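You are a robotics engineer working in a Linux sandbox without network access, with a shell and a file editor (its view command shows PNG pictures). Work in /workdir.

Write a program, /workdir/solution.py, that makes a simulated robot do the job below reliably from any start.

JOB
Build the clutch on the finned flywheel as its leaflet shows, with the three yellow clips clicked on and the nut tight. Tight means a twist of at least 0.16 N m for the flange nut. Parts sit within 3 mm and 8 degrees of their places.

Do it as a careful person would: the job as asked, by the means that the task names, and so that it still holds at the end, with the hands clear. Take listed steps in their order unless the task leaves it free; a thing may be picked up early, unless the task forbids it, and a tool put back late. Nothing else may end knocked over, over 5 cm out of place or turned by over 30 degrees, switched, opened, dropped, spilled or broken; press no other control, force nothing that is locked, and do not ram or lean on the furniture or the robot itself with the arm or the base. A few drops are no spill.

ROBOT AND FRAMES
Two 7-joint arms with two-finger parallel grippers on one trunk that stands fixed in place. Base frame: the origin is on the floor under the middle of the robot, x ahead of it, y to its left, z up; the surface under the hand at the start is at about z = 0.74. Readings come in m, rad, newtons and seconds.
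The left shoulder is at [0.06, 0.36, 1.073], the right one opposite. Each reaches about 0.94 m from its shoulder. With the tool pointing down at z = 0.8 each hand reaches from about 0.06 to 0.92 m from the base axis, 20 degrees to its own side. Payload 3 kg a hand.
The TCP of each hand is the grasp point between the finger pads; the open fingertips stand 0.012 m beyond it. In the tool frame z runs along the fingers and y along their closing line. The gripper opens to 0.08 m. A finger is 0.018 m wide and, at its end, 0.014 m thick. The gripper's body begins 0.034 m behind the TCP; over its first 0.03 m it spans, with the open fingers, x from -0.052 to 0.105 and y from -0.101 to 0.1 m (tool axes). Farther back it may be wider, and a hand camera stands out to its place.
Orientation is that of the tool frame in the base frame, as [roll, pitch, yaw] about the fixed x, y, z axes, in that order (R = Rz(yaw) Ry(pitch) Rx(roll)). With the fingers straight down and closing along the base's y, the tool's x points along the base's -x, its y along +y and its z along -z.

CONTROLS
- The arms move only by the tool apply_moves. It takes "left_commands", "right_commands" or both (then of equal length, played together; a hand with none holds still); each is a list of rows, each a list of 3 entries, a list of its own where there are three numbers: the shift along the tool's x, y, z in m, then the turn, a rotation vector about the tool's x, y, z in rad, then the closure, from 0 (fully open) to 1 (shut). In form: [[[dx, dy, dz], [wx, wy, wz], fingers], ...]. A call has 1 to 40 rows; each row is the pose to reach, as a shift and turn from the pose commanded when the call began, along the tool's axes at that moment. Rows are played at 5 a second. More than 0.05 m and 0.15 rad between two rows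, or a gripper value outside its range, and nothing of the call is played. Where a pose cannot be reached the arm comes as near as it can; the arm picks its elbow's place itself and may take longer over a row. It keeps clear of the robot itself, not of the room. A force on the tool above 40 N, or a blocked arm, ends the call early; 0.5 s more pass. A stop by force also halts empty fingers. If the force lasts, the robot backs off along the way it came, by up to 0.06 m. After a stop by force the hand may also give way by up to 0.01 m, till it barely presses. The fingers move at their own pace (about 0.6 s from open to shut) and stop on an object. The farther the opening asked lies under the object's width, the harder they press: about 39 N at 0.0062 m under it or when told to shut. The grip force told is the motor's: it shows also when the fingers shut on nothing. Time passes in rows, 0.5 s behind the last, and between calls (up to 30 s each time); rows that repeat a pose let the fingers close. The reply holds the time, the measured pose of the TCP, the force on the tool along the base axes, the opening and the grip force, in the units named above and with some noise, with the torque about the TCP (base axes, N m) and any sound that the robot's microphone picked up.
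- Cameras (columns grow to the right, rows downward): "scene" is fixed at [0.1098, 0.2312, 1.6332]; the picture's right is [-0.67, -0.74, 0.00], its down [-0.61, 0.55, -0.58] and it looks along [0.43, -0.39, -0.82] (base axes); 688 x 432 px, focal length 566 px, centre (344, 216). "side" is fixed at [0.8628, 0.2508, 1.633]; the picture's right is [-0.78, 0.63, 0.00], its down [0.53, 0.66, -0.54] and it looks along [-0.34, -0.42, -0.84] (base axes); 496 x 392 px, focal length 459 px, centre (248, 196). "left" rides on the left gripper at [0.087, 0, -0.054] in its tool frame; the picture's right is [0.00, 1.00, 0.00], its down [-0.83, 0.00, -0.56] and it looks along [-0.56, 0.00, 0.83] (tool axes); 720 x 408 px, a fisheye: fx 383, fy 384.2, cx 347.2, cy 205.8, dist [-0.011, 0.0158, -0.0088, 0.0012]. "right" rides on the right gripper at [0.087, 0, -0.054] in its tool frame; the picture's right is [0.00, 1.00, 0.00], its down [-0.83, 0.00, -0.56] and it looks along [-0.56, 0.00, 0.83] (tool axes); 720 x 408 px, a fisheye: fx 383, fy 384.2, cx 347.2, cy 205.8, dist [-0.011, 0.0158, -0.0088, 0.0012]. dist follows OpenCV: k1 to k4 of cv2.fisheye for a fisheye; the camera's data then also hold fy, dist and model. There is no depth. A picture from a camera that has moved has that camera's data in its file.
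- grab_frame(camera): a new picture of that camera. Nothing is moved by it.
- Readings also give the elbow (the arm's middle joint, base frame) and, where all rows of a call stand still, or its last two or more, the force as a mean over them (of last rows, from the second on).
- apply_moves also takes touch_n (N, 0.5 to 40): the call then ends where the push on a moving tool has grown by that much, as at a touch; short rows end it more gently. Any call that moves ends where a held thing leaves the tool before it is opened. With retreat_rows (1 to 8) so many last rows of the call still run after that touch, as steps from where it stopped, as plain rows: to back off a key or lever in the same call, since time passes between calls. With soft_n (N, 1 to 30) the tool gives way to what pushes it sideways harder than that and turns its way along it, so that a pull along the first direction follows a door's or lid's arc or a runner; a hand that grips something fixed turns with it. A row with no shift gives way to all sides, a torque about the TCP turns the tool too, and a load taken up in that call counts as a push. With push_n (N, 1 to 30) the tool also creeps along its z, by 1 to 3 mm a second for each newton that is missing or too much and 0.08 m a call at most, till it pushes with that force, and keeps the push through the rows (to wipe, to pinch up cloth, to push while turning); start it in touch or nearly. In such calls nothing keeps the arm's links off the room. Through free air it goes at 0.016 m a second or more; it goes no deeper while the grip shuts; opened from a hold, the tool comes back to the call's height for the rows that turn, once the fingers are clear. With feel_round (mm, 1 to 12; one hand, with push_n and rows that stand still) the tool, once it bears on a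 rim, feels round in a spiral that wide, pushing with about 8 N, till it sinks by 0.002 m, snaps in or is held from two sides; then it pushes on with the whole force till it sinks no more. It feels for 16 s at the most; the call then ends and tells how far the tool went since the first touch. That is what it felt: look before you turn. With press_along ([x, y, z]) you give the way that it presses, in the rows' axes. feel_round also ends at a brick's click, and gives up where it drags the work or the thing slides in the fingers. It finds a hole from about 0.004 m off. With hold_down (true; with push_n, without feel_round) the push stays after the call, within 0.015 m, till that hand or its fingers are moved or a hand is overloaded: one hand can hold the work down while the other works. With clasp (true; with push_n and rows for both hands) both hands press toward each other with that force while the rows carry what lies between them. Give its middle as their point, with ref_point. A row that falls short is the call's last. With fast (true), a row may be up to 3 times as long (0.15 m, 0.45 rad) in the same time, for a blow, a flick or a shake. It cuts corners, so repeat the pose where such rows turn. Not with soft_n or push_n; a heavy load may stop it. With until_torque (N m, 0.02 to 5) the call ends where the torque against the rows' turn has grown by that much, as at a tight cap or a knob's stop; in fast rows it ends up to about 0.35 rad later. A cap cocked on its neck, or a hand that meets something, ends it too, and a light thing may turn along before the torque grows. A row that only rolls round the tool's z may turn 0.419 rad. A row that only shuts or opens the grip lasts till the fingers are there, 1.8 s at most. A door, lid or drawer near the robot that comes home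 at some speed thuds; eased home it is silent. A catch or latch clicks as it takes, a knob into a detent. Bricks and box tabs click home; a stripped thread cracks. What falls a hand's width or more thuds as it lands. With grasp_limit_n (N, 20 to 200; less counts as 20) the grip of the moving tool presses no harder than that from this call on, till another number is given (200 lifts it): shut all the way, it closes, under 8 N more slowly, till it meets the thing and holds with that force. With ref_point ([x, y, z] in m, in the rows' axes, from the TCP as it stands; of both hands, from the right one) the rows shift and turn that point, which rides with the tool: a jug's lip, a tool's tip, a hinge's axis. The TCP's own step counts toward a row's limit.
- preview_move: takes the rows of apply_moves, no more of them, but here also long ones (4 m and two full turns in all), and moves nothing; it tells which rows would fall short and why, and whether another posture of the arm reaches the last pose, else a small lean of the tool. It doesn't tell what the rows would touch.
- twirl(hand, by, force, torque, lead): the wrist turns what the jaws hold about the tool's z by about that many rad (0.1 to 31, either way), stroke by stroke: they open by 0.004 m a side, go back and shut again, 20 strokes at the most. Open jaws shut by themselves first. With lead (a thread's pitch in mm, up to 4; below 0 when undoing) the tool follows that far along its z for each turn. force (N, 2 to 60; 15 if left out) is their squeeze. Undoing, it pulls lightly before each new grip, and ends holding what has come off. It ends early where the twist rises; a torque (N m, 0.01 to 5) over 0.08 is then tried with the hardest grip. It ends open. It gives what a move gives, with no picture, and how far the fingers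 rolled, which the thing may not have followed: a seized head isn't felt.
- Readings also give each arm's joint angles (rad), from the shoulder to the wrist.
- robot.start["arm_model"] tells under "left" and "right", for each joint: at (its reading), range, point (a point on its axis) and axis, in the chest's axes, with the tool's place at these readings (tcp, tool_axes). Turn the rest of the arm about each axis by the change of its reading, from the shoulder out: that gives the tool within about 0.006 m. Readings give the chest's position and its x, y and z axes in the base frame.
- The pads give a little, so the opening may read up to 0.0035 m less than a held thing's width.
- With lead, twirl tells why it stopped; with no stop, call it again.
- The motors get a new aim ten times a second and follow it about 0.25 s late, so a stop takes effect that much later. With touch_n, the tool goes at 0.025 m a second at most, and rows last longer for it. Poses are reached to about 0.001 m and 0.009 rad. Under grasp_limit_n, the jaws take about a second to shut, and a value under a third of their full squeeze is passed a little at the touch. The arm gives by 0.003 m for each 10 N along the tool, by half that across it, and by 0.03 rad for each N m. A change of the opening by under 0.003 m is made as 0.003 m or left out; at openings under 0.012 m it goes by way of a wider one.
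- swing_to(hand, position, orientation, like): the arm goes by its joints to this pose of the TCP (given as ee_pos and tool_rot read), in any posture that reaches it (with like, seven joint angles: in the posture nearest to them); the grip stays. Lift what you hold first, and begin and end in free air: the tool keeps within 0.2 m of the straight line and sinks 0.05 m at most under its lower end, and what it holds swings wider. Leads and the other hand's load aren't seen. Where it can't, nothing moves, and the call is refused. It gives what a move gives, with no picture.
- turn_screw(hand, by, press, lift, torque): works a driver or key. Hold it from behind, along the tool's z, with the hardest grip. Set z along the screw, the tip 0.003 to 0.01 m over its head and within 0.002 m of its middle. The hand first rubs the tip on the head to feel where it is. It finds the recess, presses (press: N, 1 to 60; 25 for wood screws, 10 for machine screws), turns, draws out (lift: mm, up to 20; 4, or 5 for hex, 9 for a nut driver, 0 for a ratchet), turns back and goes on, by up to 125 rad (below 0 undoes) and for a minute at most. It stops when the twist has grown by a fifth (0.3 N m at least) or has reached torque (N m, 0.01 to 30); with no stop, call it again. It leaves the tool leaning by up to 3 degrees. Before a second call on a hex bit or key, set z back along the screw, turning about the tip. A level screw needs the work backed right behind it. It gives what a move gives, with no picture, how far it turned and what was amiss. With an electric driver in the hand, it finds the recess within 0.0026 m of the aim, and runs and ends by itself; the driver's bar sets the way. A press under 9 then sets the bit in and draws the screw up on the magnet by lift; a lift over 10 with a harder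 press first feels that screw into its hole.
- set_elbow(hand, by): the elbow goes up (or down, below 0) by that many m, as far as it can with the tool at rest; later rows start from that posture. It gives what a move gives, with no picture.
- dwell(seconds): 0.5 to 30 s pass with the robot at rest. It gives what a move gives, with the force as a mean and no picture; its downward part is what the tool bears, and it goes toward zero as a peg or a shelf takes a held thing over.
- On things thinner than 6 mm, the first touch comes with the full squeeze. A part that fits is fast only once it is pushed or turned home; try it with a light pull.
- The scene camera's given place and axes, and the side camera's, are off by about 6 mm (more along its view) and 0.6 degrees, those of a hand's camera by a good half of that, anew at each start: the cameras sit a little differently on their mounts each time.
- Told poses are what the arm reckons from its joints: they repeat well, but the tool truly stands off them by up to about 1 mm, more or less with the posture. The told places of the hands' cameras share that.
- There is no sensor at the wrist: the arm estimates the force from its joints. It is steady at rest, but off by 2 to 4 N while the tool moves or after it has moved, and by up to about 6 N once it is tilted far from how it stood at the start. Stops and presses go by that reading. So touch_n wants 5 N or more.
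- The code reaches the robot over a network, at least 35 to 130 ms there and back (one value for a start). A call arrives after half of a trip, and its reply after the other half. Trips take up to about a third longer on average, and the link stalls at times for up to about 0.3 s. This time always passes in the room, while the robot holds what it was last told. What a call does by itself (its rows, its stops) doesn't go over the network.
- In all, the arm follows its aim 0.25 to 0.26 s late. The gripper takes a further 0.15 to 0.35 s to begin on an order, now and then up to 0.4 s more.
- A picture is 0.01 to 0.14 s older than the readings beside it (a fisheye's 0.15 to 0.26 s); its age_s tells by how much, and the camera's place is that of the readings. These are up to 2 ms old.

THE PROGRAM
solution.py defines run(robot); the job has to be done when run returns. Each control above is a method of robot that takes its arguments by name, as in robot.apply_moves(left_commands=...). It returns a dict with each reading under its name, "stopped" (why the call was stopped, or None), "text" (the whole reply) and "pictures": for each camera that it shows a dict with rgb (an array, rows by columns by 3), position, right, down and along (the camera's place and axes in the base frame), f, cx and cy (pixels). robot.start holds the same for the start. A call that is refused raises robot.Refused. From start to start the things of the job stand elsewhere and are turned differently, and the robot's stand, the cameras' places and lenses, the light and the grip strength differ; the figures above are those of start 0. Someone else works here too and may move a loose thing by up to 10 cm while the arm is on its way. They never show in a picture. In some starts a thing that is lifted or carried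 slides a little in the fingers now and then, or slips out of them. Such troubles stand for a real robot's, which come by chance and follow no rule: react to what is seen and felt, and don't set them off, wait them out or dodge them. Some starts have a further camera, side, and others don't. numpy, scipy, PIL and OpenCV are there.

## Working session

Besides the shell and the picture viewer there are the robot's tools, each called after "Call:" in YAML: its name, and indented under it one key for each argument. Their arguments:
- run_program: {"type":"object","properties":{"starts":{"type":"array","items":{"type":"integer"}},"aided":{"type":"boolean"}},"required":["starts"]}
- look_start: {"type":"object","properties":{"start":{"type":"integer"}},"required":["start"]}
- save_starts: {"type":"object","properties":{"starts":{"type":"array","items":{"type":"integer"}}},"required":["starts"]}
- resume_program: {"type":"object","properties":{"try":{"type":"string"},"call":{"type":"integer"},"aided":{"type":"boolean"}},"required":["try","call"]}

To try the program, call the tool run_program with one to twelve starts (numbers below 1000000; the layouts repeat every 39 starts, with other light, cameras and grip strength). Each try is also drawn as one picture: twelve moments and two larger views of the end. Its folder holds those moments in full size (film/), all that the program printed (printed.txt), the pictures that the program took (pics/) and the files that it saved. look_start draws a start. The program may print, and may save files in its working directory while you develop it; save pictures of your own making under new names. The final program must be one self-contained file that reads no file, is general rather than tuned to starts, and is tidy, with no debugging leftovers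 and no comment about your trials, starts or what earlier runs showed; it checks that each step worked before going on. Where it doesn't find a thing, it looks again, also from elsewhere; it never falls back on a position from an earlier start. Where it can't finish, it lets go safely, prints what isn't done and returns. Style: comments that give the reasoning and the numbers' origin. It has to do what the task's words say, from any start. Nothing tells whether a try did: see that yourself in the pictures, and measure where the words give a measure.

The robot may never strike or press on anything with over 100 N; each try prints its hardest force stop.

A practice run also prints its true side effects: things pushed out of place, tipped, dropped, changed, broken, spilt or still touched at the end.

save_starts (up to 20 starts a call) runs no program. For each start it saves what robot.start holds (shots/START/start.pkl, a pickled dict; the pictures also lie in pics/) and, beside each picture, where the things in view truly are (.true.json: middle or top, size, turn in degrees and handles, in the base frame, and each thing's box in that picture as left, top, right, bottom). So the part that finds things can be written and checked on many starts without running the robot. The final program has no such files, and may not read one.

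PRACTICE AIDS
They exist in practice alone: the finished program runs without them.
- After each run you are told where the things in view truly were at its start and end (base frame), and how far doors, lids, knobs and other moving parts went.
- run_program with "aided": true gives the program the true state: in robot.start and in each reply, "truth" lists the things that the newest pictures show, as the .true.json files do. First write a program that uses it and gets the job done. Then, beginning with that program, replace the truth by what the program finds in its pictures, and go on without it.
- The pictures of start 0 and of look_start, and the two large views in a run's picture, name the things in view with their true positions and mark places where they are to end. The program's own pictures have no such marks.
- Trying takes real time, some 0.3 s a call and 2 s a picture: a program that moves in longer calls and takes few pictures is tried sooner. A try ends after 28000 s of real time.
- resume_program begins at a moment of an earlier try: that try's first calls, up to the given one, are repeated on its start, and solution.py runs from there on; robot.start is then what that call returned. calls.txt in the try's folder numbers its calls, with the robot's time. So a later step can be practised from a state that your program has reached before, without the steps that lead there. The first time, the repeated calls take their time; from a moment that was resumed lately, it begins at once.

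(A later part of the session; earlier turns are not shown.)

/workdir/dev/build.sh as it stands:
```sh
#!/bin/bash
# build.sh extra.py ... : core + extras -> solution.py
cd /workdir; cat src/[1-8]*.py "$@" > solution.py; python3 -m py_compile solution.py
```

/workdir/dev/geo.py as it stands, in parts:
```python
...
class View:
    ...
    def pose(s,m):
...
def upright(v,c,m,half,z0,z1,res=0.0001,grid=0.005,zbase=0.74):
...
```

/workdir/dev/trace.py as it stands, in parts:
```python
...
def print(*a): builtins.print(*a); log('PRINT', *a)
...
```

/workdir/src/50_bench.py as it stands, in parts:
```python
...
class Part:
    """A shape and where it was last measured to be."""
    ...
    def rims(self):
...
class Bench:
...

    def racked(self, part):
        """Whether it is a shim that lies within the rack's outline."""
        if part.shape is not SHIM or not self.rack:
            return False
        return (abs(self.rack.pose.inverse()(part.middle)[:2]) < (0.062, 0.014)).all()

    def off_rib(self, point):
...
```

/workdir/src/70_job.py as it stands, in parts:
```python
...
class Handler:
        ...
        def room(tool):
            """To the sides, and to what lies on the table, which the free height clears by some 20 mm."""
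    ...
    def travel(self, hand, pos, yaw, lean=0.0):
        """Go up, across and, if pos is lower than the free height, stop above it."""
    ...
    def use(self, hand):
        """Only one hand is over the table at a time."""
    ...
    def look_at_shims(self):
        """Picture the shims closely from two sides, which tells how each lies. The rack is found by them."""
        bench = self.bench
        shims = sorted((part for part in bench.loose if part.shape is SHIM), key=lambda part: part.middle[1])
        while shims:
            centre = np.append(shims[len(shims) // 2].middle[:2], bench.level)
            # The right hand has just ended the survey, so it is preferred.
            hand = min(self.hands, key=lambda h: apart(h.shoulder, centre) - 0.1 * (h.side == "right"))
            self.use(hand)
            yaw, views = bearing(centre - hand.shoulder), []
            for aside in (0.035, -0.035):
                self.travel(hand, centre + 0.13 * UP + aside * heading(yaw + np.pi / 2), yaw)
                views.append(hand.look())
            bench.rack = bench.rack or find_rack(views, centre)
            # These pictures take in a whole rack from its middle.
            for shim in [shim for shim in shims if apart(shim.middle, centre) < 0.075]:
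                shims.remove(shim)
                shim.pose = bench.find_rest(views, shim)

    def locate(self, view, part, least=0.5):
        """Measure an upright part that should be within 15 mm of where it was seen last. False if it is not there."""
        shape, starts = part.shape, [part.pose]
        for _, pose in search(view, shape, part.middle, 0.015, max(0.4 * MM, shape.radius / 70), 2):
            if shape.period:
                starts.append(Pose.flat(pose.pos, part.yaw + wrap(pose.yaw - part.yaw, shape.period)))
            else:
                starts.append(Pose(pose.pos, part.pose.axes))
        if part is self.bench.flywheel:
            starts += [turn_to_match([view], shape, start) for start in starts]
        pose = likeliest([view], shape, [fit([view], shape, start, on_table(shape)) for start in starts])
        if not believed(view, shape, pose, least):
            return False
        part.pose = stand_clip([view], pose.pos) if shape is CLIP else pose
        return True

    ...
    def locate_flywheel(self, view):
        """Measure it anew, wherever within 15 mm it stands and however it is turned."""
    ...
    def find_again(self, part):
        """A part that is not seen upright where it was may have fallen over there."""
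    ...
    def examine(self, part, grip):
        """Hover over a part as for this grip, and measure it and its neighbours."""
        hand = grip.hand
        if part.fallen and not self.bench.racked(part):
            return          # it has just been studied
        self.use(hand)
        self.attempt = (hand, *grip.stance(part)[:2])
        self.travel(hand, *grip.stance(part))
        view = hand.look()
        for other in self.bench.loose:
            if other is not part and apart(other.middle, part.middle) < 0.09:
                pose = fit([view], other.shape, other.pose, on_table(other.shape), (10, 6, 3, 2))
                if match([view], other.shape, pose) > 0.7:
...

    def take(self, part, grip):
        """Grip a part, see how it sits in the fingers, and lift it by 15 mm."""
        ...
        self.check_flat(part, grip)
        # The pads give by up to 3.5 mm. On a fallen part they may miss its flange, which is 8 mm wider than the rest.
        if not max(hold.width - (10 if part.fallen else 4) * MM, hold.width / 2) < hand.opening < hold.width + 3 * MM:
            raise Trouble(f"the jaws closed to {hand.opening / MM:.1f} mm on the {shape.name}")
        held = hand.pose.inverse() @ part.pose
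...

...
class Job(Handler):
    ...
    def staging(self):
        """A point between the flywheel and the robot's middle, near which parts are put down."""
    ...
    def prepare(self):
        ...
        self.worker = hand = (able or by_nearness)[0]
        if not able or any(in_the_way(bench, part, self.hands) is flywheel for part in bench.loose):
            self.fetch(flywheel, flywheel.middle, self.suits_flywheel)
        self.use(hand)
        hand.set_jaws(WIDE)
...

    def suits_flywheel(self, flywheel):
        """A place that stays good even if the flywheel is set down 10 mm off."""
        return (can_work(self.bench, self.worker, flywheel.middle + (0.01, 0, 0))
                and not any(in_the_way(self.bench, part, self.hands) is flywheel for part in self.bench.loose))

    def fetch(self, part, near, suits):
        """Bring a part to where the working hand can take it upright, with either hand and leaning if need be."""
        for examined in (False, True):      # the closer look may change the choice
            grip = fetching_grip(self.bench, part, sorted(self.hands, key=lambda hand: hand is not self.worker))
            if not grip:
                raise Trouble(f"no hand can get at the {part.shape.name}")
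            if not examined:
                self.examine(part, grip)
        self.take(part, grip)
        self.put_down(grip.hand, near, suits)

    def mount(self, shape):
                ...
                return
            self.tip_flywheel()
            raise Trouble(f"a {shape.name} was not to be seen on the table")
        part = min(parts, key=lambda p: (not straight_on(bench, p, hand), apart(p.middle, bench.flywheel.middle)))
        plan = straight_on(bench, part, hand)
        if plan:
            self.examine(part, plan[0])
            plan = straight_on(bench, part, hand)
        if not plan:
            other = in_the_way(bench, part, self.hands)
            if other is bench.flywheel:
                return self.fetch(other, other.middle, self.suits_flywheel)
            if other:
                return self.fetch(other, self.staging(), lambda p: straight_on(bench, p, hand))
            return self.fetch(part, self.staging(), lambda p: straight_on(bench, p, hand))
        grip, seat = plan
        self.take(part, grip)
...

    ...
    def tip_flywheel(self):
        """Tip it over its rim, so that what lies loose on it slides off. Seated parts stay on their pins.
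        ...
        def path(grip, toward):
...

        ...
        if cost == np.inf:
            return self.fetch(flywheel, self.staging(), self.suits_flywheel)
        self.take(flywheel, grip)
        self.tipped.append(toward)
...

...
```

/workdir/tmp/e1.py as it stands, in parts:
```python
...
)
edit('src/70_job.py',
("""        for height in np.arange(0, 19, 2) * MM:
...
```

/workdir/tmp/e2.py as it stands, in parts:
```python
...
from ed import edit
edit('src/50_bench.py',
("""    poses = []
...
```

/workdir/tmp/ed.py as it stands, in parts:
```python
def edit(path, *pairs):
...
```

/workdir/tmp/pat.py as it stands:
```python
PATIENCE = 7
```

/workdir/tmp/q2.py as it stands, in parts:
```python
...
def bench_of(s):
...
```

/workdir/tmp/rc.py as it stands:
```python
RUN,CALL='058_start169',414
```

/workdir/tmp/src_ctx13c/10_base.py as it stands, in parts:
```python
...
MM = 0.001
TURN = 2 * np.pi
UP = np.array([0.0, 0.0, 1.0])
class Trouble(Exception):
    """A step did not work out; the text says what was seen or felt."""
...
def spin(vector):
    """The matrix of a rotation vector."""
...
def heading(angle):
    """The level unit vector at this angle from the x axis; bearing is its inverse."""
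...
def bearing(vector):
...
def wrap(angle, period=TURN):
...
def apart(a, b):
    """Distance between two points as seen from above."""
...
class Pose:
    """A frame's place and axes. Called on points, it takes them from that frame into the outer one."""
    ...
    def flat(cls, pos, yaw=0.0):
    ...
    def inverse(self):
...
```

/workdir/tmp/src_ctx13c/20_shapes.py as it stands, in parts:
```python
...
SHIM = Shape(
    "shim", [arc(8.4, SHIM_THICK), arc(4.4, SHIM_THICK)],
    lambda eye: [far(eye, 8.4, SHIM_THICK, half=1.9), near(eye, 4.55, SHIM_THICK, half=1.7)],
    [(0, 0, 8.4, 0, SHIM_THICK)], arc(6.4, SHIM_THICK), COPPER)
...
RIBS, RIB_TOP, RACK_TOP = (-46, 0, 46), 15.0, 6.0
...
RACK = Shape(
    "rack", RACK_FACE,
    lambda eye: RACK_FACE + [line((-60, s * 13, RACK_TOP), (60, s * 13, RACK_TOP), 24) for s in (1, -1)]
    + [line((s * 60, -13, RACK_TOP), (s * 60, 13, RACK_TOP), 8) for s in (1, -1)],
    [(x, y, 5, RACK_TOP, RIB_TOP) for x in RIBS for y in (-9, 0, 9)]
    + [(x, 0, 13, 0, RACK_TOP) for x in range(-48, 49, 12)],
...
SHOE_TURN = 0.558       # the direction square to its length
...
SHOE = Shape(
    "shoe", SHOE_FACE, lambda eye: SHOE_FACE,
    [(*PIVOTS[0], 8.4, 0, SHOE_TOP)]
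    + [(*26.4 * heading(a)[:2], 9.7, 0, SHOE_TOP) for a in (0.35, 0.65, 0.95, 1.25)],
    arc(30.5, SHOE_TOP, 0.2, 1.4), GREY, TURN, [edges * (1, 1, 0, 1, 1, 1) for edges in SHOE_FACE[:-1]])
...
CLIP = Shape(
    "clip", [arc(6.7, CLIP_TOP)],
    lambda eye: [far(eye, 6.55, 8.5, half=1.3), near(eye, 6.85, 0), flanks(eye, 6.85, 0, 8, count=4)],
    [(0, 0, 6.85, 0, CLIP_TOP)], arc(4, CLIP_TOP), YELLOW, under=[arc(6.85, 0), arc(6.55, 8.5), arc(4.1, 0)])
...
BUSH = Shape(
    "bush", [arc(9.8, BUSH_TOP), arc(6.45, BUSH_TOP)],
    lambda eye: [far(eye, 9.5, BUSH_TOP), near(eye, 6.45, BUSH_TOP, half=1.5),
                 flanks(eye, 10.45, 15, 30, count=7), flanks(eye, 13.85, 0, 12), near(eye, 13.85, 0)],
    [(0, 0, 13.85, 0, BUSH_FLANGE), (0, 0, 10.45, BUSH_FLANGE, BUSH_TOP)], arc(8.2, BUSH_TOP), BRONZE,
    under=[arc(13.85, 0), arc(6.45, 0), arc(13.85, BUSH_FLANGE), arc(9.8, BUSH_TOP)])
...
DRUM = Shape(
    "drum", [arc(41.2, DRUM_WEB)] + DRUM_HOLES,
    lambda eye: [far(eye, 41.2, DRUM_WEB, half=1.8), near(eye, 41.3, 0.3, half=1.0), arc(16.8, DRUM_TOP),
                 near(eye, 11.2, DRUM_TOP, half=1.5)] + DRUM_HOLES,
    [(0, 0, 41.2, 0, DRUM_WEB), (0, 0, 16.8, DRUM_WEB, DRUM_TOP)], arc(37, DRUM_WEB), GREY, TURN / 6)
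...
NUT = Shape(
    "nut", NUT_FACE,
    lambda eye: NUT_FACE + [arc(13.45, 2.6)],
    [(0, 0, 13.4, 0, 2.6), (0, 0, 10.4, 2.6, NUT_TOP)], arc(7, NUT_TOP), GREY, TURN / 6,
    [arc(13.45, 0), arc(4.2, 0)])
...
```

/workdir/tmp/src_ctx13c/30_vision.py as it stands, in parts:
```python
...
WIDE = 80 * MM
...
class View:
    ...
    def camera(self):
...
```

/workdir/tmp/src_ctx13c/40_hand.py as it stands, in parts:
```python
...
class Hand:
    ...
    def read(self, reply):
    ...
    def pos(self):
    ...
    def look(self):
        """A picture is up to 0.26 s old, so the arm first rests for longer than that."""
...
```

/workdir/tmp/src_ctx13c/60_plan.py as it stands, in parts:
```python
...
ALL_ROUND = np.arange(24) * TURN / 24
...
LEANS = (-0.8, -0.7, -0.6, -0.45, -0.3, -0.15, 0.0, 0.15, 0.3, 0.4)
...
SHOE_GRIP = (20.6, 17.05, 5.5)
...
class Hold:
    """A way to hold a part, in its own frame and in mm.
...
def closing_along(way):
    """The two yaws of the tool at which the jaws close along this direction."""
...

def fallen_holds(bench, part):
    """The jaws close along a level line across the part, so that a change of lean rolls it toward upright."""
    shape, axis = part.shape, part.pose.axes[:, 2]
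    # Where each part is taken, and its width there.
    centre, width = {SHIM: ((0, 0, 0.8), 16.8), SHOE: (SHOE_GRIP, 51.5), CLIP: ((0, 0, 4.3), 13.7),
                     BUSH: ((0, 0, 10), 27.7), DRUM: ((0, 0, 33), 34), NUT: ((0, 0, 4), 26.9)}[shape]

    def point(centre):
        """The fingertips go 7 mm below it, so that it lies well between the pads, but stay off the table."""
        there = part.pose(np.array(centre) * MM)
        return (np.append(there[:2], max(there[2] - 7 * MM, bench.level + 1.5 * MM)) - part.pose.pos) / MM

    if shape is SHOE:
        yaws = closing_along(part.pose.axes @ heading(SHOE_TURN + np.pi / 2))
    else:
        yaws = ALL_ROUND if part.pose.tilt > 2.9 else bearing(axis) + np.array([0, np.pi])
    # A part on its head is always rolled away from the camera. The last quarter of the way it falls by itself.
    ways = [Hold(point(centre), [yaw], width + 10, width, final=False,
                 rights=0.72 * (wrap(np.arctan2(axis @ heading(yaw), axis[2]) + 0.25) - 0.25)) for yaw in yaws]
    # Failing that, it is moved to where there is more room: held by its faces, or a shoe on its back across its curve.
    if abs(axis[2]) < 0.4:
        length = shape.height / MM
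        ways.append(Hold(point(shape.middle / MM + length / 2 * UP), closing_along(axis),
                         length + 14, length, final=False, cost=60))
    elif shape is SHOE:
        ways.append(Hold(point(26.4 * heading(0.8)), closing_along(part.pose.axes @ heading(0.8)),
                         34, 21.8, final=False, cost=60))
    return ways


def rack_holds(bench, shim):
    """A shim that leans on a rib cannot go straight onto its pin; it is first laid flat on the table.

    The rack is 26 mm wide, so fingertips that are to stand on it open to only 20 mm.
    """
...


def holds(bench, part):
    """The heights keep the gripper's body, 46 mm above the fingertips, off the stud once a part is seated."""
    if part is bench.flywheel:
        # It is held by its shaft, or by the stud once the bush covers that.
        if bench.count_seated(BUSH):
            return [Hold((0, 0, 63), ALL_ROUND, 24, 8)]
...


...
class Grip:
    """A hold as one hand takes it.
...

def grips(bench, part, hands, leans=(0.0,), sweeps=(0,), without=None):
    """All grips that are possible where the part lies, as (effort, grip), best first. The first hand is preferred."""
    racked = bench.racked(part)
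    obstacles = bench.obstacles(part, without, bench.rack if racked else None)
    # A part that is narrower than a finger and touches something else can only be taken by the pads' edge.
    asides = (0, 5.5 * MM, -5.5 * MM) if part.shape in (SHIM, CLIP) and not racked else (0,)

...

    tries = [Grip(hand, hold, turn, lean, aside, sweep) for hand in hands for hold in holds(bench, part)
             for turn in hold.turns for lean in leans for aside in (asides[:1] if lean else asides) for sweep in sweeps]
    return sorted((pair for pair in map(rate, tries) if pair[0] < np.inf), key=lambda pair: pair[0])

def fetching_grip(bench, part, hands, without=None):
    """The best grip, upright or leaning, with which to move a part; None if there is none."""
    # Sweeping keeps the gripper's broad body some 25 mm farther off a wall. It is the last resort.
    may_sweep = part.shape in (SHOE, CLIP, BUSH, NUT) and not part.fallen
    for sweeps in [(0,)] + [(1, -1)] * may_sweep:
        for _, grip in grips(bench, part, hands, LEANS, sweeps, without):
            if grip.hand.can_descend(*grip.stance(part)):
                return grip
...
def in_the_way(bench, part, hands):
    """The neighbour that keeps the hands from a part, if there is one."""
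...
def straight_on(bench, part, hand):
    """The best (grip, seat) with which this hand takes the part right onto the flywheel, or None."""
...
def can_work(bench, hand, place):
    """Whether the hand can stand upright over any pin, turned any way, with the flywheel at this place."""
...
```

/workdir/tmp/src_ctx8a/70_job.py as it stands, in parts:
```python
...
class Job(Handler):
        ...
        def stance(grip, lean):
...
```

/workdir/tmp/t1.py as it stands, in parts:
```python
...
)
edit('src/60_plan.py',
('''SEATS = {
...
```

```bash
cd /workdir && cat > tmp/e3.py <<'EOF'
import sys; sys.path.insert(0,'tmp')
from ed import edit
edit('src/70_job.py',
("""        plan = straight_on(bench, part, hand)
        if plan:
            self.examine(part, plan[0])
            plan = straight_on(bench, part, hand)
        if not plan:
            other = in_the_way(bench, part, self.hands)
            if other is bench.flywheel:
                return self.fetch(other, other.middle, self.suits_flywheel)
            if other:
                return self.fetch(other, self.staging(), lambda p: straight_on(bench, p, hand))
            return self.fetch(part, self.staging(), lambda p: straight_on(bench, p, hand))
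""","""        plan = straight_on(bench, part, hand)
        self.examine(part, plan[0] if plan else self.grip_to_fetch(part))
        plan = straight_on(bench, part, hand)       # the closer look may change it
        if not plan:
            other = in_the_way(bench, part, self.hands)
            if other is bench.flywheel:
                return self.move_flywheel(other.middle)
            if other:
                self.examine(other, self.grip_to_fetch(other))
            return self.fetch(other or part, self.staging(), lambda p: straight_on(bench, p, hand))
"""),
("""    def suits_flywheel(self, flywheel):
        \"\"\"A place that stays good even if the flywheel is set down 10 mm off.\"\"\"
        return (can_work(self.bench, self.worker, flywheel.middle + (0.01, 0, 0))
                and not any(in_the_way(self.bench, part, self.hands) is flywheel for part in self.bench.loose))

    def fetch(self, part, near, suits):
        \"\"\"Bring a part to where the working hand can take it upright, with either hand and leaning if need be.\"\"\"
        for examined in (False, True):      # the closer look may change the choice
            grip = fetching_grip(self.bench, part, sorted(self.hands, key=lambda hand: hand is not self.worker))
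            if not grip:
                raise Trouble(f"no hand can get at the {part.shape.name}")
            if not examined:
                self.examine(part, grip)
        self.take(part, grip)
""","""    def flywheel_in_the_way(self):
        return any(in_the_way(self.bench, part, self.hands) is self.bench.flywheel for part in self.bench.loose)

    def move_flywheel(self, near):
        \"\"\"Take it to a place that stays good even if it is set down 10 mm off.\"\"\"
        def suits(flywheel):
            return can_work(self.bench, self.worker, flywheel.middle + (0.01, 0, 0)) and not self.flywheel_in_the_way()

        self.examine(self.bench.flywheel, self.grip_to_fetch(self.bench.flywheel))
        self.fetch(self.bench.flywheel, near, suits)

    def grip_to_fetch(self, part):
        return fetching_grip(self.bench, part, sorted(self.hands, key=lambda hand: hand is not self.worker))

    def fetch(self, part, near, suits):
        \"\"\"Move a part that has been examined, with either hand and leaning if need be.\"\"\"
        grip = self.grip_to_fetch(part)
        if not grip:
            raise Trouble(f"no hand can get at the {part.shape.name}")
        self.take(part, grip)
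"""),
("""        if not able or any(in_the_way(bench, part, self.hands) is flywheel for part in bench.loose):
            self.fetch(flywheel, flywheel.middle, self.suits_flywheel)
""","""        if not able or self.flywheel_in_the_way():
            self.move_flywheel(flywheel.middle)
"""),
("""            return self.fetch(flywheel, self.staging(), self.suits_flywheel)
""","""            return self.move_flywheel(self.staging())
"""),
("""        hand = grip.hand
        if part.fallen and not self.bench.racked(part):
            return          # it has just been studied
        self.use(hand)
        self.attempt = (hand, *grip.stance(part)[:2])
        self.travel(hand, *grip.stance(part))
        view = hand.look()
        for other in self.bench.loose:
""","""        bench = self.bench
        # One picture shows no height. That is in doubt at the rack, and where there is no grip or one has failed.
        doubtful = (part.fallen or bench.over_rack(part.rims()) or not grip
                    or any(apart(pos, part.middle) < 0.02 for _, pos, _ in bench.mishaps))
        if doubtful and part is not bench.flywheel and not bench.racked(part):
            return self.find_again(part)
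        if not grip:
            return
        self.use(grip.hand)
        self.attempt = (grip.hand, *grip.stance(part)[:2])
        self.travel(grip.hand, *grip.stance(part))
        view = grip.hand.look()
        for other in bench.loose:
"""),
("""        if part is self.bench.flywheel:
            self.locate_flywheel(view)
        # An upright""","""        if part is bench.flywheel:
            self.locate_flywheel(view)
        # An upright"""),
("""                return
            self.tip_flywheel()
""","""                return
            bench.ghosts.clear()        # or a closer look may have missed it
            self.tip_flywheel()
"""),
)
edit('src/50_bench.py',
("""    def racked(self, part):
        \"\"\"Whether it is a shim that lies within the rack's outline.\"\"\"
        if part.shape is not SHIM or not self.rack:
            return False
        return (abs(self.rack.pose.inverse()(part.middle)[:2]) < (0.062, 0.014)).all()
""","""    def over_rack(self, points):
        \"\"\"Whether any of these points lies within the rack's outline.\"\"\"
        return bool(self.rack) and (abs(self.rack.pose.inverse()(points)[..., :2]) < (0.062, 0.014)).all(axis=-1).any()

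    def racked(self, part):
        return part.shape is SHIM and self.over_rack(part.middle)
"""))
EOF
python3 tmp/e3.py; dev/build.sh; cat > tmp/q6.py <<'EOF'
import sys
__name__='x'
exec(open('/workdir/tmp/q2.py').read())
rng=np.random.default_rng(int(sys.argv[1]))
def cloud(shape):
    P=[]
    for x,y,r,lo,hi in shape.solids:
        for a in np.arange(24)*TURN/24:
            for z in np.linspace(lo,hi,6): P.append((x+r*np.cos(a),y+r*np.sin(a),z))
            for k in (0.3,0.55,0.8):
                for z in (lo,hi): P.append((x+k*r*np.cos(a),y+k*r*np.sin(a),z))
    return np.array(P)
def hrack(p):
    x,y=p[:,0]/MM,p[:,1]/MM; on=(abs(x)<60)&(abs(y)<13)
    return on*(6+9*(np.min([abs(x-r) for r in RIBS],axis=0)<5))*MM
def rest(shape,xy,tilt):
    c=shape.middle+shape.height*0.42*UP; P=cloud(shape)-c; R=spin(rng.uniform(0,TURN)*UP)@spin(tilt*heading(SHOE_TURN+np.pi/2))
    def H(R): Q=P@R.T+(*xy,0); return (hrack(Q)-Q[:,2]).max()
    h=H(R)
    for i in range(600):
        R2=spin(rng.normal(size=3)*(1,1,0)*0.08*rng.random())@R; h2=H(R2)
        if h2<h: R,h=R2,h2
    return Pose(np.array((*xy,h))-R@c,R)
import collections; tally=collections.Counter()
for n in range(int(sys.argv[2])):
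    job,b=bench_of(0); job.worker=job.hands[1]; b.flywheel.pose=Pose((0.5,-0.35,b.level))
    shape,tilt=[(CLIP,0),(CLIP,1.57),(BUSH,0),(BUSH,1.57),(NUT,0),(NUT,1.57),(SHOE,0),(SHOE,0),(DRUM,0),(SHIM,0)][n%10]
    b.rack=Part(RACK,Pose.flat((0.6,0.0,b.level),np.pi/2))
    r=shape.radius+2*MM
    xy=rng.uniform(-1,1,2)*(0.06+r,0.013+r)
    loc=rest(shape,xy,tilt); p=Part(shape,b.rack.pose@loc); b.loose=[p]
    if p.pose.tilt<0.03: p.pose=Pose.flat(p.pose.pos,p.pose.yaw)
    g=fetching_grip(b,p,job.hands[::-1]); tally[shape.name,tilt,bool(g)]+=1
    if not g and len(sys.argv)>3: print(shape.name,(xy/MM).round(),'z%.0f t%.2f'%(loc(shape.middle+shape.height/2*UP)[2]/MM,loc.tilt),loc.axes[:,2].round(1))
for k in sorted(set(k[:2] for k in tally)): print(k,tally[(*k,True)],'/',tally[(*k,True)]+tally[(*k,False)],end='; ')
EOF
time python3 tmp/q6.py 1 200 v; grep -n "def room" -B3 -A32 src/40_hand.py; sed -n 1,30p src/40_hand.py
```

```text
clip [ 2. 20.] z7 t1.57 [0.1 1.  0. ]
clip [ 55. -20.] z8 t0.95 [-0.6  0.5  0.6]
nut [ 9. 22.] z12 t1.84 [-0.4 -0.9 -0.3]
shoe [25.  5.] z16 t0.27 [-0.3  0.1  1. ]
clip [11.  8.] z14 t0.86 [0.8 0.  0.7]
clip [-25. -15.] z12 t1.57 [-1. -0.  0.]
clip [-38.  10.] z20 t1.57 [-0.1  1.   0. ]
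shoe [-35. -13.] z18 t0.46 [ 0.4 -0.1  0.9]
clip [  0. -16.] z20 t1.14 [-0.7  0.6  0.4]
nut [-51.  25.] z12 t1.83 [-0.6  0.7 -0.3]
shoe [33. 23.] z10 t0.18 [0.  0.2 1. ]
clip [-19.   6.] z13 t1.57 [-1.  -0.2 -0. ]
bush [ 33. -22.] z16 t1.48 [ 1.  -0.1  0.1]
nut [-19. -21.] z11 t0.30 [-0.  -0.3  1. ]
clip [-15.   4.] z13 t1.57 [-1.   0.3 -0. ]
bush [ 45. -28.] z13 t1.75 [-1.   0.2 -0.2]
nut [25. -9.] z18 t1.84 [ 0.7 -0.6 -0.3]
shoe [-25. -35.] z6 t0.00 [0. 0. 1.]
shoe [  9. -25.] z15 t0.44 [ 0.1 -0.4  0.9]
clip [-25.  -4.] z13 t1.57 [-0.9 -0.4 -0. ]
nut [-19.  23.] z12 t1.83 [ 0.9 -0.4 -0.3]
shoe [ 9. -2.] z20 t0.35 [0.3 0.  0.9]
shoe [-40.  27.] z9 t0.18 [-0.   0.2  1. ]
clip [ 45. -11.] z22 t1.57 [-0.7  0.7  0. ]
nut [-38. -25.] z13 t0.60 [ 0.2 -0.5  0.8]
shoe [15. 34.] z9 t0.13 [-0.   0.1  1. ]
clip [65.  4.] z10 t1.57 [0.2 1.  0. ]
shoe [-68. -14.] z9 t0.31 [-0.3 -0.1  1. ]
shoe [ 9. 27.] z14 t0.42 [0.1 0.4 0.9]
clip [-5. 17.] z15 t1.27 [-0.7  0.6  0.3]
clip [-61. -19.] z8 t1.82 [-1.  -0.  -0.3]
nut [-62.  23.] z12 t1.83 [ 0.2  0.9 -0.3]
shoe [-20. -25.] z10 t0.17 [-0.  -0.2  1. ]
shim [10. 15.] z8 t0.93 [0.4 0.7 0.6]
clip [ 27. -19.] z7 t0.53 [-0.  -0.5  0.9]
clip [-29.  -6.] z13 t1.57 [ 0.8 -0.6  0. ]
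bush [-34.  25.] z14 t1.65 [ 0.9 -0.3 -0.1]
nut [70. -7.] z10 t0.26 [ 0.3 -0.   1. ]
shoe [-65. -18.] z11 t0.52 [-0.5 -0.   0.9]
clip [ 35. -18.] z8 t1.93 [ 0.2  0.9 -0.4]
bush [ 20. -15.] z22 t0.20 [-0.  -0.2  1. ]
nut [ 39. -20.] z14 t0.82 [-0.4 -0.6  0.7]
nut [18. 15.] z17 t1.61 [-0.9 -0.5 -0. ]
clip [-65.  -4.] z7 t0.58 [-0.5  0.   0.8]
clip [21. 13.] z13 t1.57 [-0.9  0.4 -0. ]
shim [33. 19.] z4 t0.41 [-0.   0.4  0.9]
clip [  8. -12.] z17 t0.96 [ 0.8 -0.2  0.6]
clip [-26.  -1.] z13 t1.57 [-0.9  0.4 -0. ]
nut [21. 11.] z17 t1.72 [-0.6 -0.8 -0.1]
nut [-64.  -6.] z13 t0.62 [-0.6 -0.   0.8]
shoe [ 25. -17.] z15 t0.37 [ 0.2 -0.3  0.9]
clip [-26. -14.] z10 t0.36 [-0.  -0.3  0.9]
clip [ -1. -16.] z20 t1.85 [ 0.9 -0.4 -0.3]
clip [8. 5.] z18 t0.68 [0.6 0.  0.8]
nut [-18. -20.] z11 t0.32 [-0.  -0.3  0.9]
nut [25.  7.] z18 t1.81 [ 0.5 -0.8 -0.2]
shoe [-27.  26.] z6 t0.00 [0. 0. 1.]
shoe [-41.  22.] z13 t0.81 [0.3 0.7 0.7]
clip [-6. 15.] z20 t1.66 [ 0.5  0.8 -0.1]
nut [-60.  -1.] z15 t0.79 [-0.7 -0.   0.7]
shoe [-51.   8.] z21 t0.11 [-0.1  0.   1. ]
clip [53. -7.] z18 t0.62 [0.6 0.  0.8]
clip [ 16. -19.] z9 t1.57 [-0.9 -0.4  0. ]
bush [ 29. -25.] z19 t0.26 [-0.  -0.3  1. ]
nut [14. -4.] z18 t0.45 [ 0.4 -0.   0.9]
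shoe [-24.   0.] z18 t0.32 [ 0.3 -0.1  0.9]
shoe [16. 26.] z9 t0.23 [0.  0.2 1. ]
('bush', 0) 18 / 20; ('bush', 1.57) 17 / 20; ('clip', 0) 11 / 20; ('clip', 1.57) 3 / 20; ('drum', 0) 20 / 20; ('nut', 0) 12 / 20; ('nut', 1.57) 12 / 20; ('shim', 0) 18 / 20; ('shoe', 0) 22 / 40; 228-        crowded = apart(wrist, PARKED * (1, -self.out, 1)) < 0.24
229-        return np.linalg.norm(arm) if low <= yaw <= high and not folded and not crowded else np.inf
230-
231:    def room(self, points, tool, opening):
232-        """How near the hand and wrist come to any of these points, 30 mm counting as ample."""
233-        points = points[np.linalg.norm(points - tool((0, 0, -0.15)), axis=1) < 0.25]
234-        p = tool.inverse()(points) / MM
235-        p[:, 1] = abs(p[:, 1])
236-        half = opening / 2 / MM
237-        # One half of the gripper as boxes in the tool frame, in mm; then the flange behind it and the wrist.
238-        boxes = [((-9, 0, -6), (9, half + 14, 12)),          # fingers and what they close over
239-                 ((-11, 0, -34), (11, half + 27, -6)),       # their roots
240-                 ((-52, 0, -110), (40, 101, -34)),           # body
241-                 ((40, 0, -64), (105, 35, -34)),             # camera
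242-                 ((40, 0, -110), (125, 35, -64))]
243-        gaps = [np.linalg.norm(np.maximum(np.maximum(low - p, p - high), 0), axis=1) for low, high in boxes]
244-        gaps.append(np.hypot(np.maximum(np.hypot(p[:, 0], p[:, 1]) - 65, 0), np.maximum(p[:, 2] + 110, 0)))
245-        gaps.append(np.linalg.norm(points - self.wrist(tool), axis=1) / MM - 90)
246-        return np.min(gaps, initial=30) * MM

# ---------------------------------------------------------------------------
# The arms
# ---------------------------------------------------------------------------

STILL = ((0, 0, 0), (0, 0, 0))      # a row with no shift and no turn
REACH = 0.695           # shoulder to wrist; the arm is straight at 0.72
FOLDED = 0.225          # and its elbow comes to its stop at 0.215
PARKED = np.array([0.38, 0.36, 1.05])       # high in front of its shoulder, a hand is out of the other's way and view
HOVER = 0.855           # the TCP's height from which a hand comes down to a part: 0.115 m above the table


def descent(pos, yaw, lean):
    """The poses on the way down to a stance, along the tool's axis."""
    return [tool_pose(at, yaw, lean) for at in np.linspace(back_to(max(HOVER, pos[2]), pos, yaw, lean), pos, 6)]


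class Hand:
    """One arm with its gripper and camera. Its yaw is counted on past a full turn, as the last joint is."""

    def __init__(self, robot, side):
        self.robot, self.side = robot, side
        self.out = 1 if side == "left" else -1          # the way along y to its own side
        start = robot.start
        self.model = {k: np.array(v) for k, v in start["arm_model"][side].items()}
        self.chest = Pose(start["chest position"], np.array(start["chest axes"]).T)
        self.shoulder = self.chest(self.model["point"][0])
        self.snapped = False    # set when a snap is heard while this hand works
        self.read(start)
        self.told_mount = self.mount = self.pose.inverse() @ camera_pose(start["pictures"][side])
real	0m29.218s
user	0m29.032s
sys	0m0.351s
```

```bash
cd /workdir && cat > tmp/e4.py <<'EOF'
import sys; sys.path.insert(0,'tmp')
from ed import edit
s=open('src/60_plan.py').read()
a=s.index("def fallen_holds"); b=s.index("def rack_holds")
s=s[:a]+'''def fallen_holds(bench, part):
    """The jaws close along a level line across the part, so that a change of lean rolls it toward upright."""
    shape, axis = part.shape, part.pose.axes[:, 2]
    # Where each part is taken, and its width there.
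    centre, width = {SHIM: ((0, 0, 0.8), 16.8), SHOE: (SHOE_GRIP, 51.5), CLIP: ((0, 0, 4.3), 13.7),
                     BUSH: ((0, 0, 10), 27.7), DRUM: ((0, 0, 34), 34), NUT: ((0, 0, 4), 26.9)}[shape]
    # The fingertips go 7 mm lower, so that it lies well between the pads, but stay off the table.
    point = part.pose.axes @ centre
    point[2] = max(point[2] - 7, (bench.level - part.pose.pos[2]) / MM + 1.5)
    if shape is SHOE:
        yaws = closing_along(part.pose.axes @ heading(SHOE_TURN + np.pi / 2))
    else:
        yaws = ALL_ROUND if part.pose.tilt > 2.9 else bearing(axis) + np.array([0, np.pi])
    # A part on its head is always rolled away from the camera. The last quarter of the way it falls by itself.
    return [Hold(point, [yaw], width + 10, width, final=False,
                 rights=0.72 * (wrap(np.arctan2(axis @ heading(yaw), axis[2]) + 0.25) - 0.25)) for yaw in yaws]


def rough_holds(bench, part):
    """Any way in which the jaws get round a part to below its middle, just to move it to where there is more room."""
    rims, ways = (part.rims() - part.pose.pos) @ spin(part.yaw * UP) / MM, []
    centre, floor = rims.mean(axis=0), (bench.level - part.pose.pos[2]) / MM + 1.5
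    for turn, aside, depth in product(ALL_ROUND[:12], (0, -5.5, 5.5, -8, 8), (5, 1)):
        along, across, _ = ((rims - centre) @ spin(turn * UP)).T
        low, high = np.sort(across[abs(along - aside) < 12])[[0, -1]]       # a finger's width and 3 mm to each side
        point = centre + spin(turn * UP) @ (aside, (low + high) / 2, -depth)
        # The narrower the part is between the jaws, the less it turns as they close.
        if point[2] > floor - 1 and high - low + 8 < WIDE / MM:
            ways.append(Hold(point, [turn, turn + np.pi], high - low + 8, high - low, final=False,
                             cost=0.4 * (high - low + abs(aside) - depth)))
    return ways


'''+s[b:]
open('src/60_plan.py','w').write(s)
edit('src/60_plan.py',
("""def grips(bench, part, hands, leans=(0.0,), sweeps=(0,), without=None):""",
 """def grips(bench, part, hands, leans=(0.0,), sweeps=(0,), rough=False, without=None):"""),
("""if part.shape in (SHIM, CLIP) and not racked else (0,)""","""if part.shape in (SHIM, CLIP) and not (racked or rough) else (0,)"""),
("""    tries = [Grip(hand, hold, turn, lean, aside, sweep) for hand in hands for hold in holds(bench, part)
             for turn in hold.turns for lean in leans for aside in (asides[:1] if lean else asides) for sweep in sweeps]
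""","""    tries = [Grip(hand, hold, turn, lean, aside, sweep) for hold in (rough_holds if rough else holds)(bench, part)
             for hand, turn, lean, aside, sweep in product(hands, hold.turns, leans, asides, sweeps)
             if not (lean and aside)]
"""),
("""    # Sweeping keeps the gripper's broad body some 25 mm farther off a wall. It is the last resort.
    may_sweep = part.shape in (SHOE, CLIP, BUSH, NUT) and not part.fallen
    for sweeps in [(0,)] + [(1, -1)] * may_sweep:
        for _, grip in grips(bench, part, hands, LEANS, sweeps, without):
""","""    # Sweeping keeps the gripper's broad body some 25 mm farther off a wall. A rough hold is the last resort.
    may_sweep = part.shape in (SHOE, CLIP, BUSH, NUT) and not part.fallen
    for leans, sweeps, rough in ([(LEANS, (0,), False)] + [(LEANS, (1, -1), False)] * may_sweep
                                 + [(LEANS[::2], (0,), True)]):
        for _, grip in grips(bench, part, hands, leans, sweeps, rough, without):
"""))
edit('src/70_job.py',
("""        # The pads give by up to 3.5 mm. On a fallen part they may miss its flange, which is 8 mm wider than the rest.
        if not max(hold.width - (10 if part.fallen else 4) * MM, hold.width / 2) < hand.opening < hold.width + 3 * MM:
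""","""        # The pads give by up to 3.5 mm. A part that is only to be moved may also turn as they close.
        if not (hold.width - 4 * MM if hold.final else hold.width / 2) < hand.opening < hold.width + 3 * MM:
"""))
EOF
python3 tmp/e4.py; sed -n 1,30p src/10_base.py
```

```text
"""Builds the clutch on the finned flywheel, in its leaflet's order: shims, shoes, clips, bush, drum, nut.

The pins leave the parts about half a millimetre of play, and the cameras' told places are several millimetres
off. So all seeing is done with the hand cameras, which are first calibrated on the finger pads and the flywheel,
and parts are measured by fitting their known edges to the pictures.

A survey from above finds the kit and maps whatever else stands about. One hand then builds; parts that it cannot
take upright are first brought nearer, or rolled upright, by either hand. Each part is measured on the table, in
the fingers and over its pin, and is looked for on its seat before the next is taken. A step that fails raises
Trouble: the hands let go, the table is surveyed anew, and the job goes on from what is seated.
"""
import cv2
import numpy as np
from scipy import fft, ndimage, spatial
from scipy.spatial.transform import Rotation

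MM = 0.001
TURN = 2 * np.pi
UP = np.array([0.0, 0.0, 1.0])


class Trouble(Exception):
    """A step did not work out; the text says what was seen or felt."""


class Slid(Trouble):
    """A part is still in the fingers, but not as it was taken."""


# ---------------------------------------------------------------------------
```

```bash
cd /workdir && cat > tmp/e5.py <<'EOF'
import sys; sys.path.insert(0,'tmp')
from ed import edit
edit('src/10_base.py',("import cv2\n","from itertools import product\n\nimport cv2\n"))
edit('src/60_plan.py',("    racked = bench.racked(part)\n","    racked = bench.racked(part) and not rough       # those holds allow for the rack by themselves\n"))
EOF
python3 tmp/e5.py; dev/build.sh; time python3 tmp/q6.py 1 200 v; time python3 tmp/q5.py 1 20
```

```text
('bush', 0) 20 / 20; ('bush', 1.57) 20 / 20; ('clip', 0) 20 / 20; ('clip', 1.57) 20 / 20; ('drum', 0) 20 / 20; ('nut', 0) 20 / 20; ('nut', 1.57) 20 / 20; ('shim', 0) 20 / 20; ('shoe', 0) 40 / 40; 18 clip [530. 120.] tilt 1.6 right lean 0.30 -> -0.80 rights -1.13 [ 395. -150.] yaw 0.00 0.0s 0.1s
 1 bush [490.  20.] tilt 1.6 left lean -0.80 -> 0.33 rights 1.13 [440. -50.] yaw -1.05 0.0s 0.1s
 9 nut [690.  50.] tilt 1.6 right lean 0.30 -> -0.80 rights -1.13 [ 403. -148.] yaw 0.52 0.0s 0.1s
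10 shoe [ 720. -160.] tilt 3.1 right lean 0.30 -> -0.80 rights -2.26 [ 384. -150.] yaw 0.52 0.0s 0.0s
25 clip [ 560. -370.] tilt 3.1 right lean 0.40 -> -0.80 rights -2.26 [ 393. -215.] yaw 1.05 0.2s 0.1s
33 clip [540.  20.] tilt 1.6 left lean -0.70 -> 0.40 rights 1.13 [360.  73.] yaw -1.57 0.0s 0.1s
31 bush [ 440. -180.] tilt 1.6 right lean -0.30 -> -0.80 rights -1.13 [ 337. -112.] yaw 0.52 0.0s 0.0s
 4 nut [510. -10.] tilt 1.6 right lean -0.80 -> 0.33 rights 1.13 [ 458. -231.] yaw 0.52 0.0s 0.1s
38 shoe [350. 120.] tilt 3.1 right lean 0.40 -> -0.80 rights -2.26 [418. 143.] yaw 2.62 0.0s 0.0s
35 clip [ 510. -250.] tilt 1.6 right lean -0.80 -> 0.33 rights 1.13 [ 497. -142.] yaw 0.52 0.0s 0.1s
 0 clip [ 530. -180.] tilt 1.6 right lean -0.30 -> 0.40 rights 1.13 [310.  10.] yaw 1.05 0.0s 0.1s
19 bush [720. 370.] tilt 1.6 NO GRIP
29 nut [ 770. -230.] tilt 1.6 right lean 0.00 -> 0.00 rights 0.00 [ 344. -166.] yaw 0.52 0.9s 0.1s
11 shoe [ 670. -110.] tilt 3.1 right lean 0.30 -> -0.80 rights -2.26 [ 524. -301.] yaw 0.00 0.0s 0.0s
28 clip [480.   0.] tilt 3.1 right lean 0.40 -> -0.80 rights -2.26 [ 450. -105.] yaw 1.57 0.3s 0.1s
16 clip [ 570. -310.] tilt 1.6 right lean -0.80 -> 0.33 rights 1.13 [ 437. -142.] yaw 0.52 0.0s 0.1s
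16 bush [ 670. -250.] tilt 1.6 right lean 0.30 -> -0.80 rights -1.13 [431. -90.] yaw 0.52 0.0s 0.0s
14 nut [ 560. -170.] tilt 1.6 right lean -0.70 -> 0.40 rights 1.13 [478.   9.] yaw 0.52 0.0s 0.1s
16 shoe [430. -80.] tilt 3.1 right lean 0.40 -> -0.80 rights -2.26 [423. -78.] yaw 1.05 0.0s 0.0s
34 clip [ 460. -140.] tilt 1.6 right lean -0.45 -> 0.40 rights 1.13 [ 380. -181.] yaw 1.57 0.0s 0.1s
real	2m9.778s
user	2m8.968s
sys	0m0.968s

real	0m8.311s
user	0m8.368s
sys	0m0.116s
```

```bash
cd /workdir && cat tmp/r4.py; echo "RUN,CALL,UNTIL='061_start178',210,'clip'" > tmp/rc.py; dev/build.sh dev/trace.py tmp/pat.py tmp/rc.py tmp/r4.py
```

```text
exec(open('/workdir/dev/resume.py').read())
def run(robot):
    R=_Robot(robot); job=restore(R,RUN,CALL); b=job.bench
    m=job.mount
    def mount(shape):
        if shape.name==UNTIL: raise KeyboardInterrupt
        return m(shape)
    job.mount=mount
    try:
        job.last_held=job.worker.pos
        job.let_go(); job.build(); print('built')
    except KeyboardInterrupt: print('reached',UNTIL)
    except Exception: log(traceback.format_exc()); builtins.print(traceback.format_exc()[-600:])
```

Call:
resume_program:
  try: "061_start178"
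  call: 210

```text
start 178: the program ran to its end; ended at 542 s after 212 calls; force stops 0; side effects: none; picture: runs/062_start178/film.png
truly, at the start (base frame, m): finned flywheel middle [0.748, -0.07, 0.776], turned 1.0 degrees; copper shim middle [0.595, 0.086, 0.756], turned -90.0 degrees; clutch shoe middle [0.699, 0.03, 0.746], turned -139.0 degrees; copper shim middle [0.595, 0.039, 0.756], turned -88.0 degrees; clutch shoe middle [0.659, 0.138, 0.746], turned -159.0 degrees; copper shim middle [0.596, -0.006, 0.756], turned -90.0 degrees; clutch shoe middle [0.517, -0.209, 0.746], turned 119.0 degrees; bronze bush middle [0.63, -0.126, 0.756], turned -8.0 degrees; clutch drum middle [0.594, -0.397, 0.76], turned 3.0 degrees; pivot clip middle [0.633, -0.083, 0.744], turned 106.0 degrees; pivot clip middle [0.537, -0.14, 0.744], turned -123.0 degrees; pivot clip middle [0.565, -0.265, 0.744], turned -117.0 degrees; flange nut middle [0.658, -0.236, 0.747], turned -123.0 degrees; valve cap middle [0.595, 0.281, 0.751], turned -90.0 degrees; inlet strainer middle [0.68, 0.32, 0.766], turned -90.0 degrees; air chamber middle [0.76, 0.32, 0.777], turned -90.0 degrees
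truly, at the end (base frame, m): finned flywheel middle [0.699, -0.052, 0.776], turned 15.0 degrees; copper shim middle [0.692, -0.027, 0.761], turned -164.0 degrees; clutch shoe middle [0.696, -0.075, 0.768], turned -135.0 degrees; copper shim middle [0.723, -0.058, 0.761], turned -104.0 degrees; clutch shoe middle [0.72, -0.043, 0.768], turned -15.0 degrees; copper shim middle [0.681, -0.07, 0.761], turned -26.0 degrees; clutch shoe middle [0.681, -0.038, 0.768], turned 106.0 degrees; bronze bush middle [0.63, -0.126, 0.756], turned -8.0 degrees; clutch drum middle [0.594, -0.397, 0.76], turned 3.0 degrees; pivot clip middle [0.633, -0.083, 0.744], turned 106.0 degrees; pivot clip middle [0.537, -0.14, 0.744], turned -123.0 degrees; pivot clip middle [0.565, -0.265, 0.744], turned -117.0 degrees; flange nut middle [0.658, -0.236, 0.747], turned -123.0 degrees; clutch leaflet middle [0.912, -0.093, 0.873], turned -90.0 degrees; valve cap middle [0.595, 0.281, 0.751], turned -90.0 degrees; inlet strainer middle [0.68, 0.32, 0.766], turned -90.0 degrees
Setback 1: the shoe is not where it was.
reached clip
```

```bash
cd /workdir && grep -v "route ->\|look ->\|swing" runs/062_start178/log.txt | awk '/====/{f=1} f' | head -70 | cut -c1-200;  echo "RUN,CALL,UNTIL='061_start179',524,'nut'" > tmp/rc.py; dev/build.sh dev/trace.py tmp/pat.py tmp/rc.py tmp/r4.py
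```

```text
  55   329  mount ======== shoe
  55   329   examine shoe [572.  -17.7   0.2] y-75.8 t0.00 right yaw 3.99 lean 0.15 feel 0
  55   329    study ['shoe'] [590.5 -32.6]
  56   330     . r [684.4 -54.4 100.7] o79.9 g0 F [0.7, 1.3, -0.2] Tz 0.02 e-244  
  65   345       any_way shoe [589.9 -31.5] [571.  -16.2  13.8] y-72.2 t0.44 merit 0.92 m0.92
  65   345    study -> shoe [571.  -16.2  13.8] y-72.2 t0.44 ax [ 0.06 -0.42  0.91] 
  65   345   fetch shoe
  65   345    take shoe [571.  -16.2  13.8] y-72.2 t0.44 right yaw 0.79 lean 0.00 feel 0
  66   354     . r [590.4 -32.4 110. ] o33.7 g0 F [0.7, 0.8, -2.1] Tz 0.04 e-242  
  68   357     . r [586.7 -35.3  51.3] o33.7 g0 F [0.6, 0.2, -0.1] Tz 0.05 e-228  
  71   359     . r [588.1 -35.   42.4] o33.7 g0 F [-0.1, 1.2, -1.5] Tz 0.16 e-225  
  72   360     . r [587.2 -35.8  42.1] o33.7 g0 F [1.1, 2.0, -1.0] Tz 0.1 e-224  
  73   361     . r [587.9 -34.9  43.2] o33.7 g0 F [-0.4, 0.6, -1.7] Tz 0.08 e-225  
  74   363     . r [587.4 -35.1  18.4] o33.7 g0 F [0.3, 1.0, 0.1] Tz 0.21 e-221 {'touch_n': 8} 
  75   364     . r [587.2 -35.1  18.9] o24.1 g37 F [0.8, 1.2, -0.6] Tz 0.11 e-221  
  77   365       refit shoe [ 0.4  0.6 -0.1] m0.76
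  78   366     . r [587.6 -35.1  34.1] o24.1 g37 F [0.5, 0.9, -6.1] Tz -0.12 e-224  
  78   366    put_down shoe
  79   367      . r [587.6 -35.3  43.8] o24.1 g38 F [0.5, 0.4, -3.8] Tz -0.12 e-226  
  80   370      . r [415.3 -26.3  29.6] o24.1 g37 F [1.5, 1.0, -2.2] Tz -0.08 e-211  
  80   370     carry -> True
  81   371     . r [415.8 -26.6  19.3] o24.1 g37 F [0.9, -0.1, -1.5] Tz 0.02 e-207 {'touch_n': 6} 
  82   373     . r [415.9 -26.5  18.7] o34.0 g0 F [0.9, -0.2, -0.3] Tz 0.05 e-206  
  83   374     . r [416.1 -27.2 100.6] o34.0 g0 F [0.8, 0.9, -2.1] Tz 0.02 e-249  
  83   374  mount ======== shoe
  83   374   examine shoe [404.3  -2.2   0.2] y-85.6 t0.00 right yaw 2.21 lean 0.00 feel 0
  86   378    locate -> True shoe [402.1  -3.5   0.2] y-82.2 t0.00 m1.00 
  86   378   take shoe [402.1  -3.5   0.2] y-82.2 t0.00 right yaw 2.27 lean 0.00 feel 0
  87   380    . r [422.4 -21.6 100.7] o59.9 g0 F [0.7, 1.0, -1.6] Tz -0.03 e-251  
  88   381    . r [422.1 -21.6  47.7] o59.9 g0 F [0.2, 0.9, -0.2] Tz 0.04 e-228  
  91   383    . r [421.4 -20.6  39.2] o59.9 g0 F [0.3, 0.9, 0.1] Tz 0.03 e-224  
  92   384    . r [421.8 -22.1  39.3] o59.9 g0 F [-0.6, 1.2, 0.2] Tz 0.02 e-225  
  93   384    . r [421.3 -21.3  39.5] o59.9 g0 F [0.9, 1.2, -1.5] Tz 0.04 e-223  
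  94   386    . r [421.9 -21.   18.7] o59.9 g0 F [0.0, -0.1, -0.8] Tz 0.1 e-214 {'touch_n': 8} 
  95   388    . r [421.9 -21.1  18.5] o50.3 g37 F [0.0, -0.1, -0.9] Tz 0.1 e-214  
  97   389      refit shoe [-0.1  0.  -0. ] m0.88
  98   390    . r [421.1 -21.8  33.4] o50.3 g37 F [0.6, -0.7, -3.7] Tz -0.09 e-222  
  99   394    . r [ 688.6 -138.9   64. ] o50.3 g37 F [0.7, 0.5, -2.1] Tz -0.02 e-242  
  99   394   carry -> True
 101   395     refit shoe [ 0.1  0.  -0. ] m0.93
 101   395   load shoe [-3.   1.5 18.2] shift [ 0.1  0.  -0. ] tilt 0.01 m0.93 
 101   395   measure_flywheel -> [699.6 -51.3   0.2] y104.4 t0.00 m0.96
 102   397   . r [696.7 -77.   64.4] o50.3 g37 F [0.3, -0.1, -2.2] Tz -0.01 e-221  
 102   397   line_up 
 104   398      refit shoe [ 0. -0. -0.] m0.88
 104   398    load shoe [-3.   1.5 18.2] shift [-0. -0.  0.] tilt 0.01 m0.88 
 104   398    measure_flywheel -> [699.1 -50.8   0.3] y104.8 t0.00 m0.90
 104   398   line_up -> goal [696.5 -77.6  40. ] off [-0.   0.3 24.2]
 105   400    . r [696.5 -77.9  42.2] o50.3 g37 F [0.5, 0.2, -0.6] Tz 0.03 e-220 {'touch_n': 13} 
 105   400   lower -> -0.3
 106   402   . r [696.5 -77.9  42.2] o58.5 g0 F [0.5, 0.4, -0.1] Tz 0.03 e-220  
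 107   403   . r [696.2 -77.5 101.1] o58.5 g0 F [0.0, 0.4, -2.7] Tz 0.0 e-229  
 107   403   make_sure shoe
 110   405     measure_flywheel -> [699.2 -51.3   0.5] y104.5 t0.00 m0.87
 110   405    find_on_seat -> shoe [-0.1  0.2  0.7] y0.3 t0.02 m0.90 
 110   405  mount ======== shoe
 110   405   examine shoe [670.4 158.2   0.2] y-159.3 t0.00 left yaw -0.41 lean 0.00 feel 0
 114   413    locate -> True shoe [670.5 157.4   0.2] y-159.0 t0.00 m1.00 
 114   413   fetch shoe
 114   413    take shoe [670.5 157.4   0.2] y-159.0 t0.00 left yaw -0.40 lean 0.00 feel 0
 115   415     . l [659.7 133.6 100.6] o33.7 g0 F [0.1, 2.0, 0.2] Tz -0.24 e274  
 116   416     . l [660.5 133.1  46.1] o33.7 g0 F [0.9, 1.8, 2.9] Tz -0.16 e266  
 118   417  PRINT Setback 1: the shoe is not where it was.
 119   419  . l [660.7 133.9 101.4] o33.7 g0 F [-1.8, 0.7, 0.8] Tz -0.29 e276  
 119   419  prepare 
 119   419   survey {}
 120   421    . l [660.7 133.9 101.4] o79.5 g0 F [-1.7, 0.7, 0.9] Tz -0.29 e276  
 134   437    . r [ 380.1 -359.7  309.9] o79.9 g0 F [1.1, 1.3, -1.6] Tz -0.05 e-362  
 158   459    map_out -> None
 158   459   survey -> fw [699.  -51.5   0.2] y104.0 t0.00; drum [ 594. -397.]; bush [ 631. -125.]; shoe [713.  82.]; nut [ 658. -237.]; clip [ 537. -141.]; clip [ 565. -266.]; clip [633. -83.]
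```

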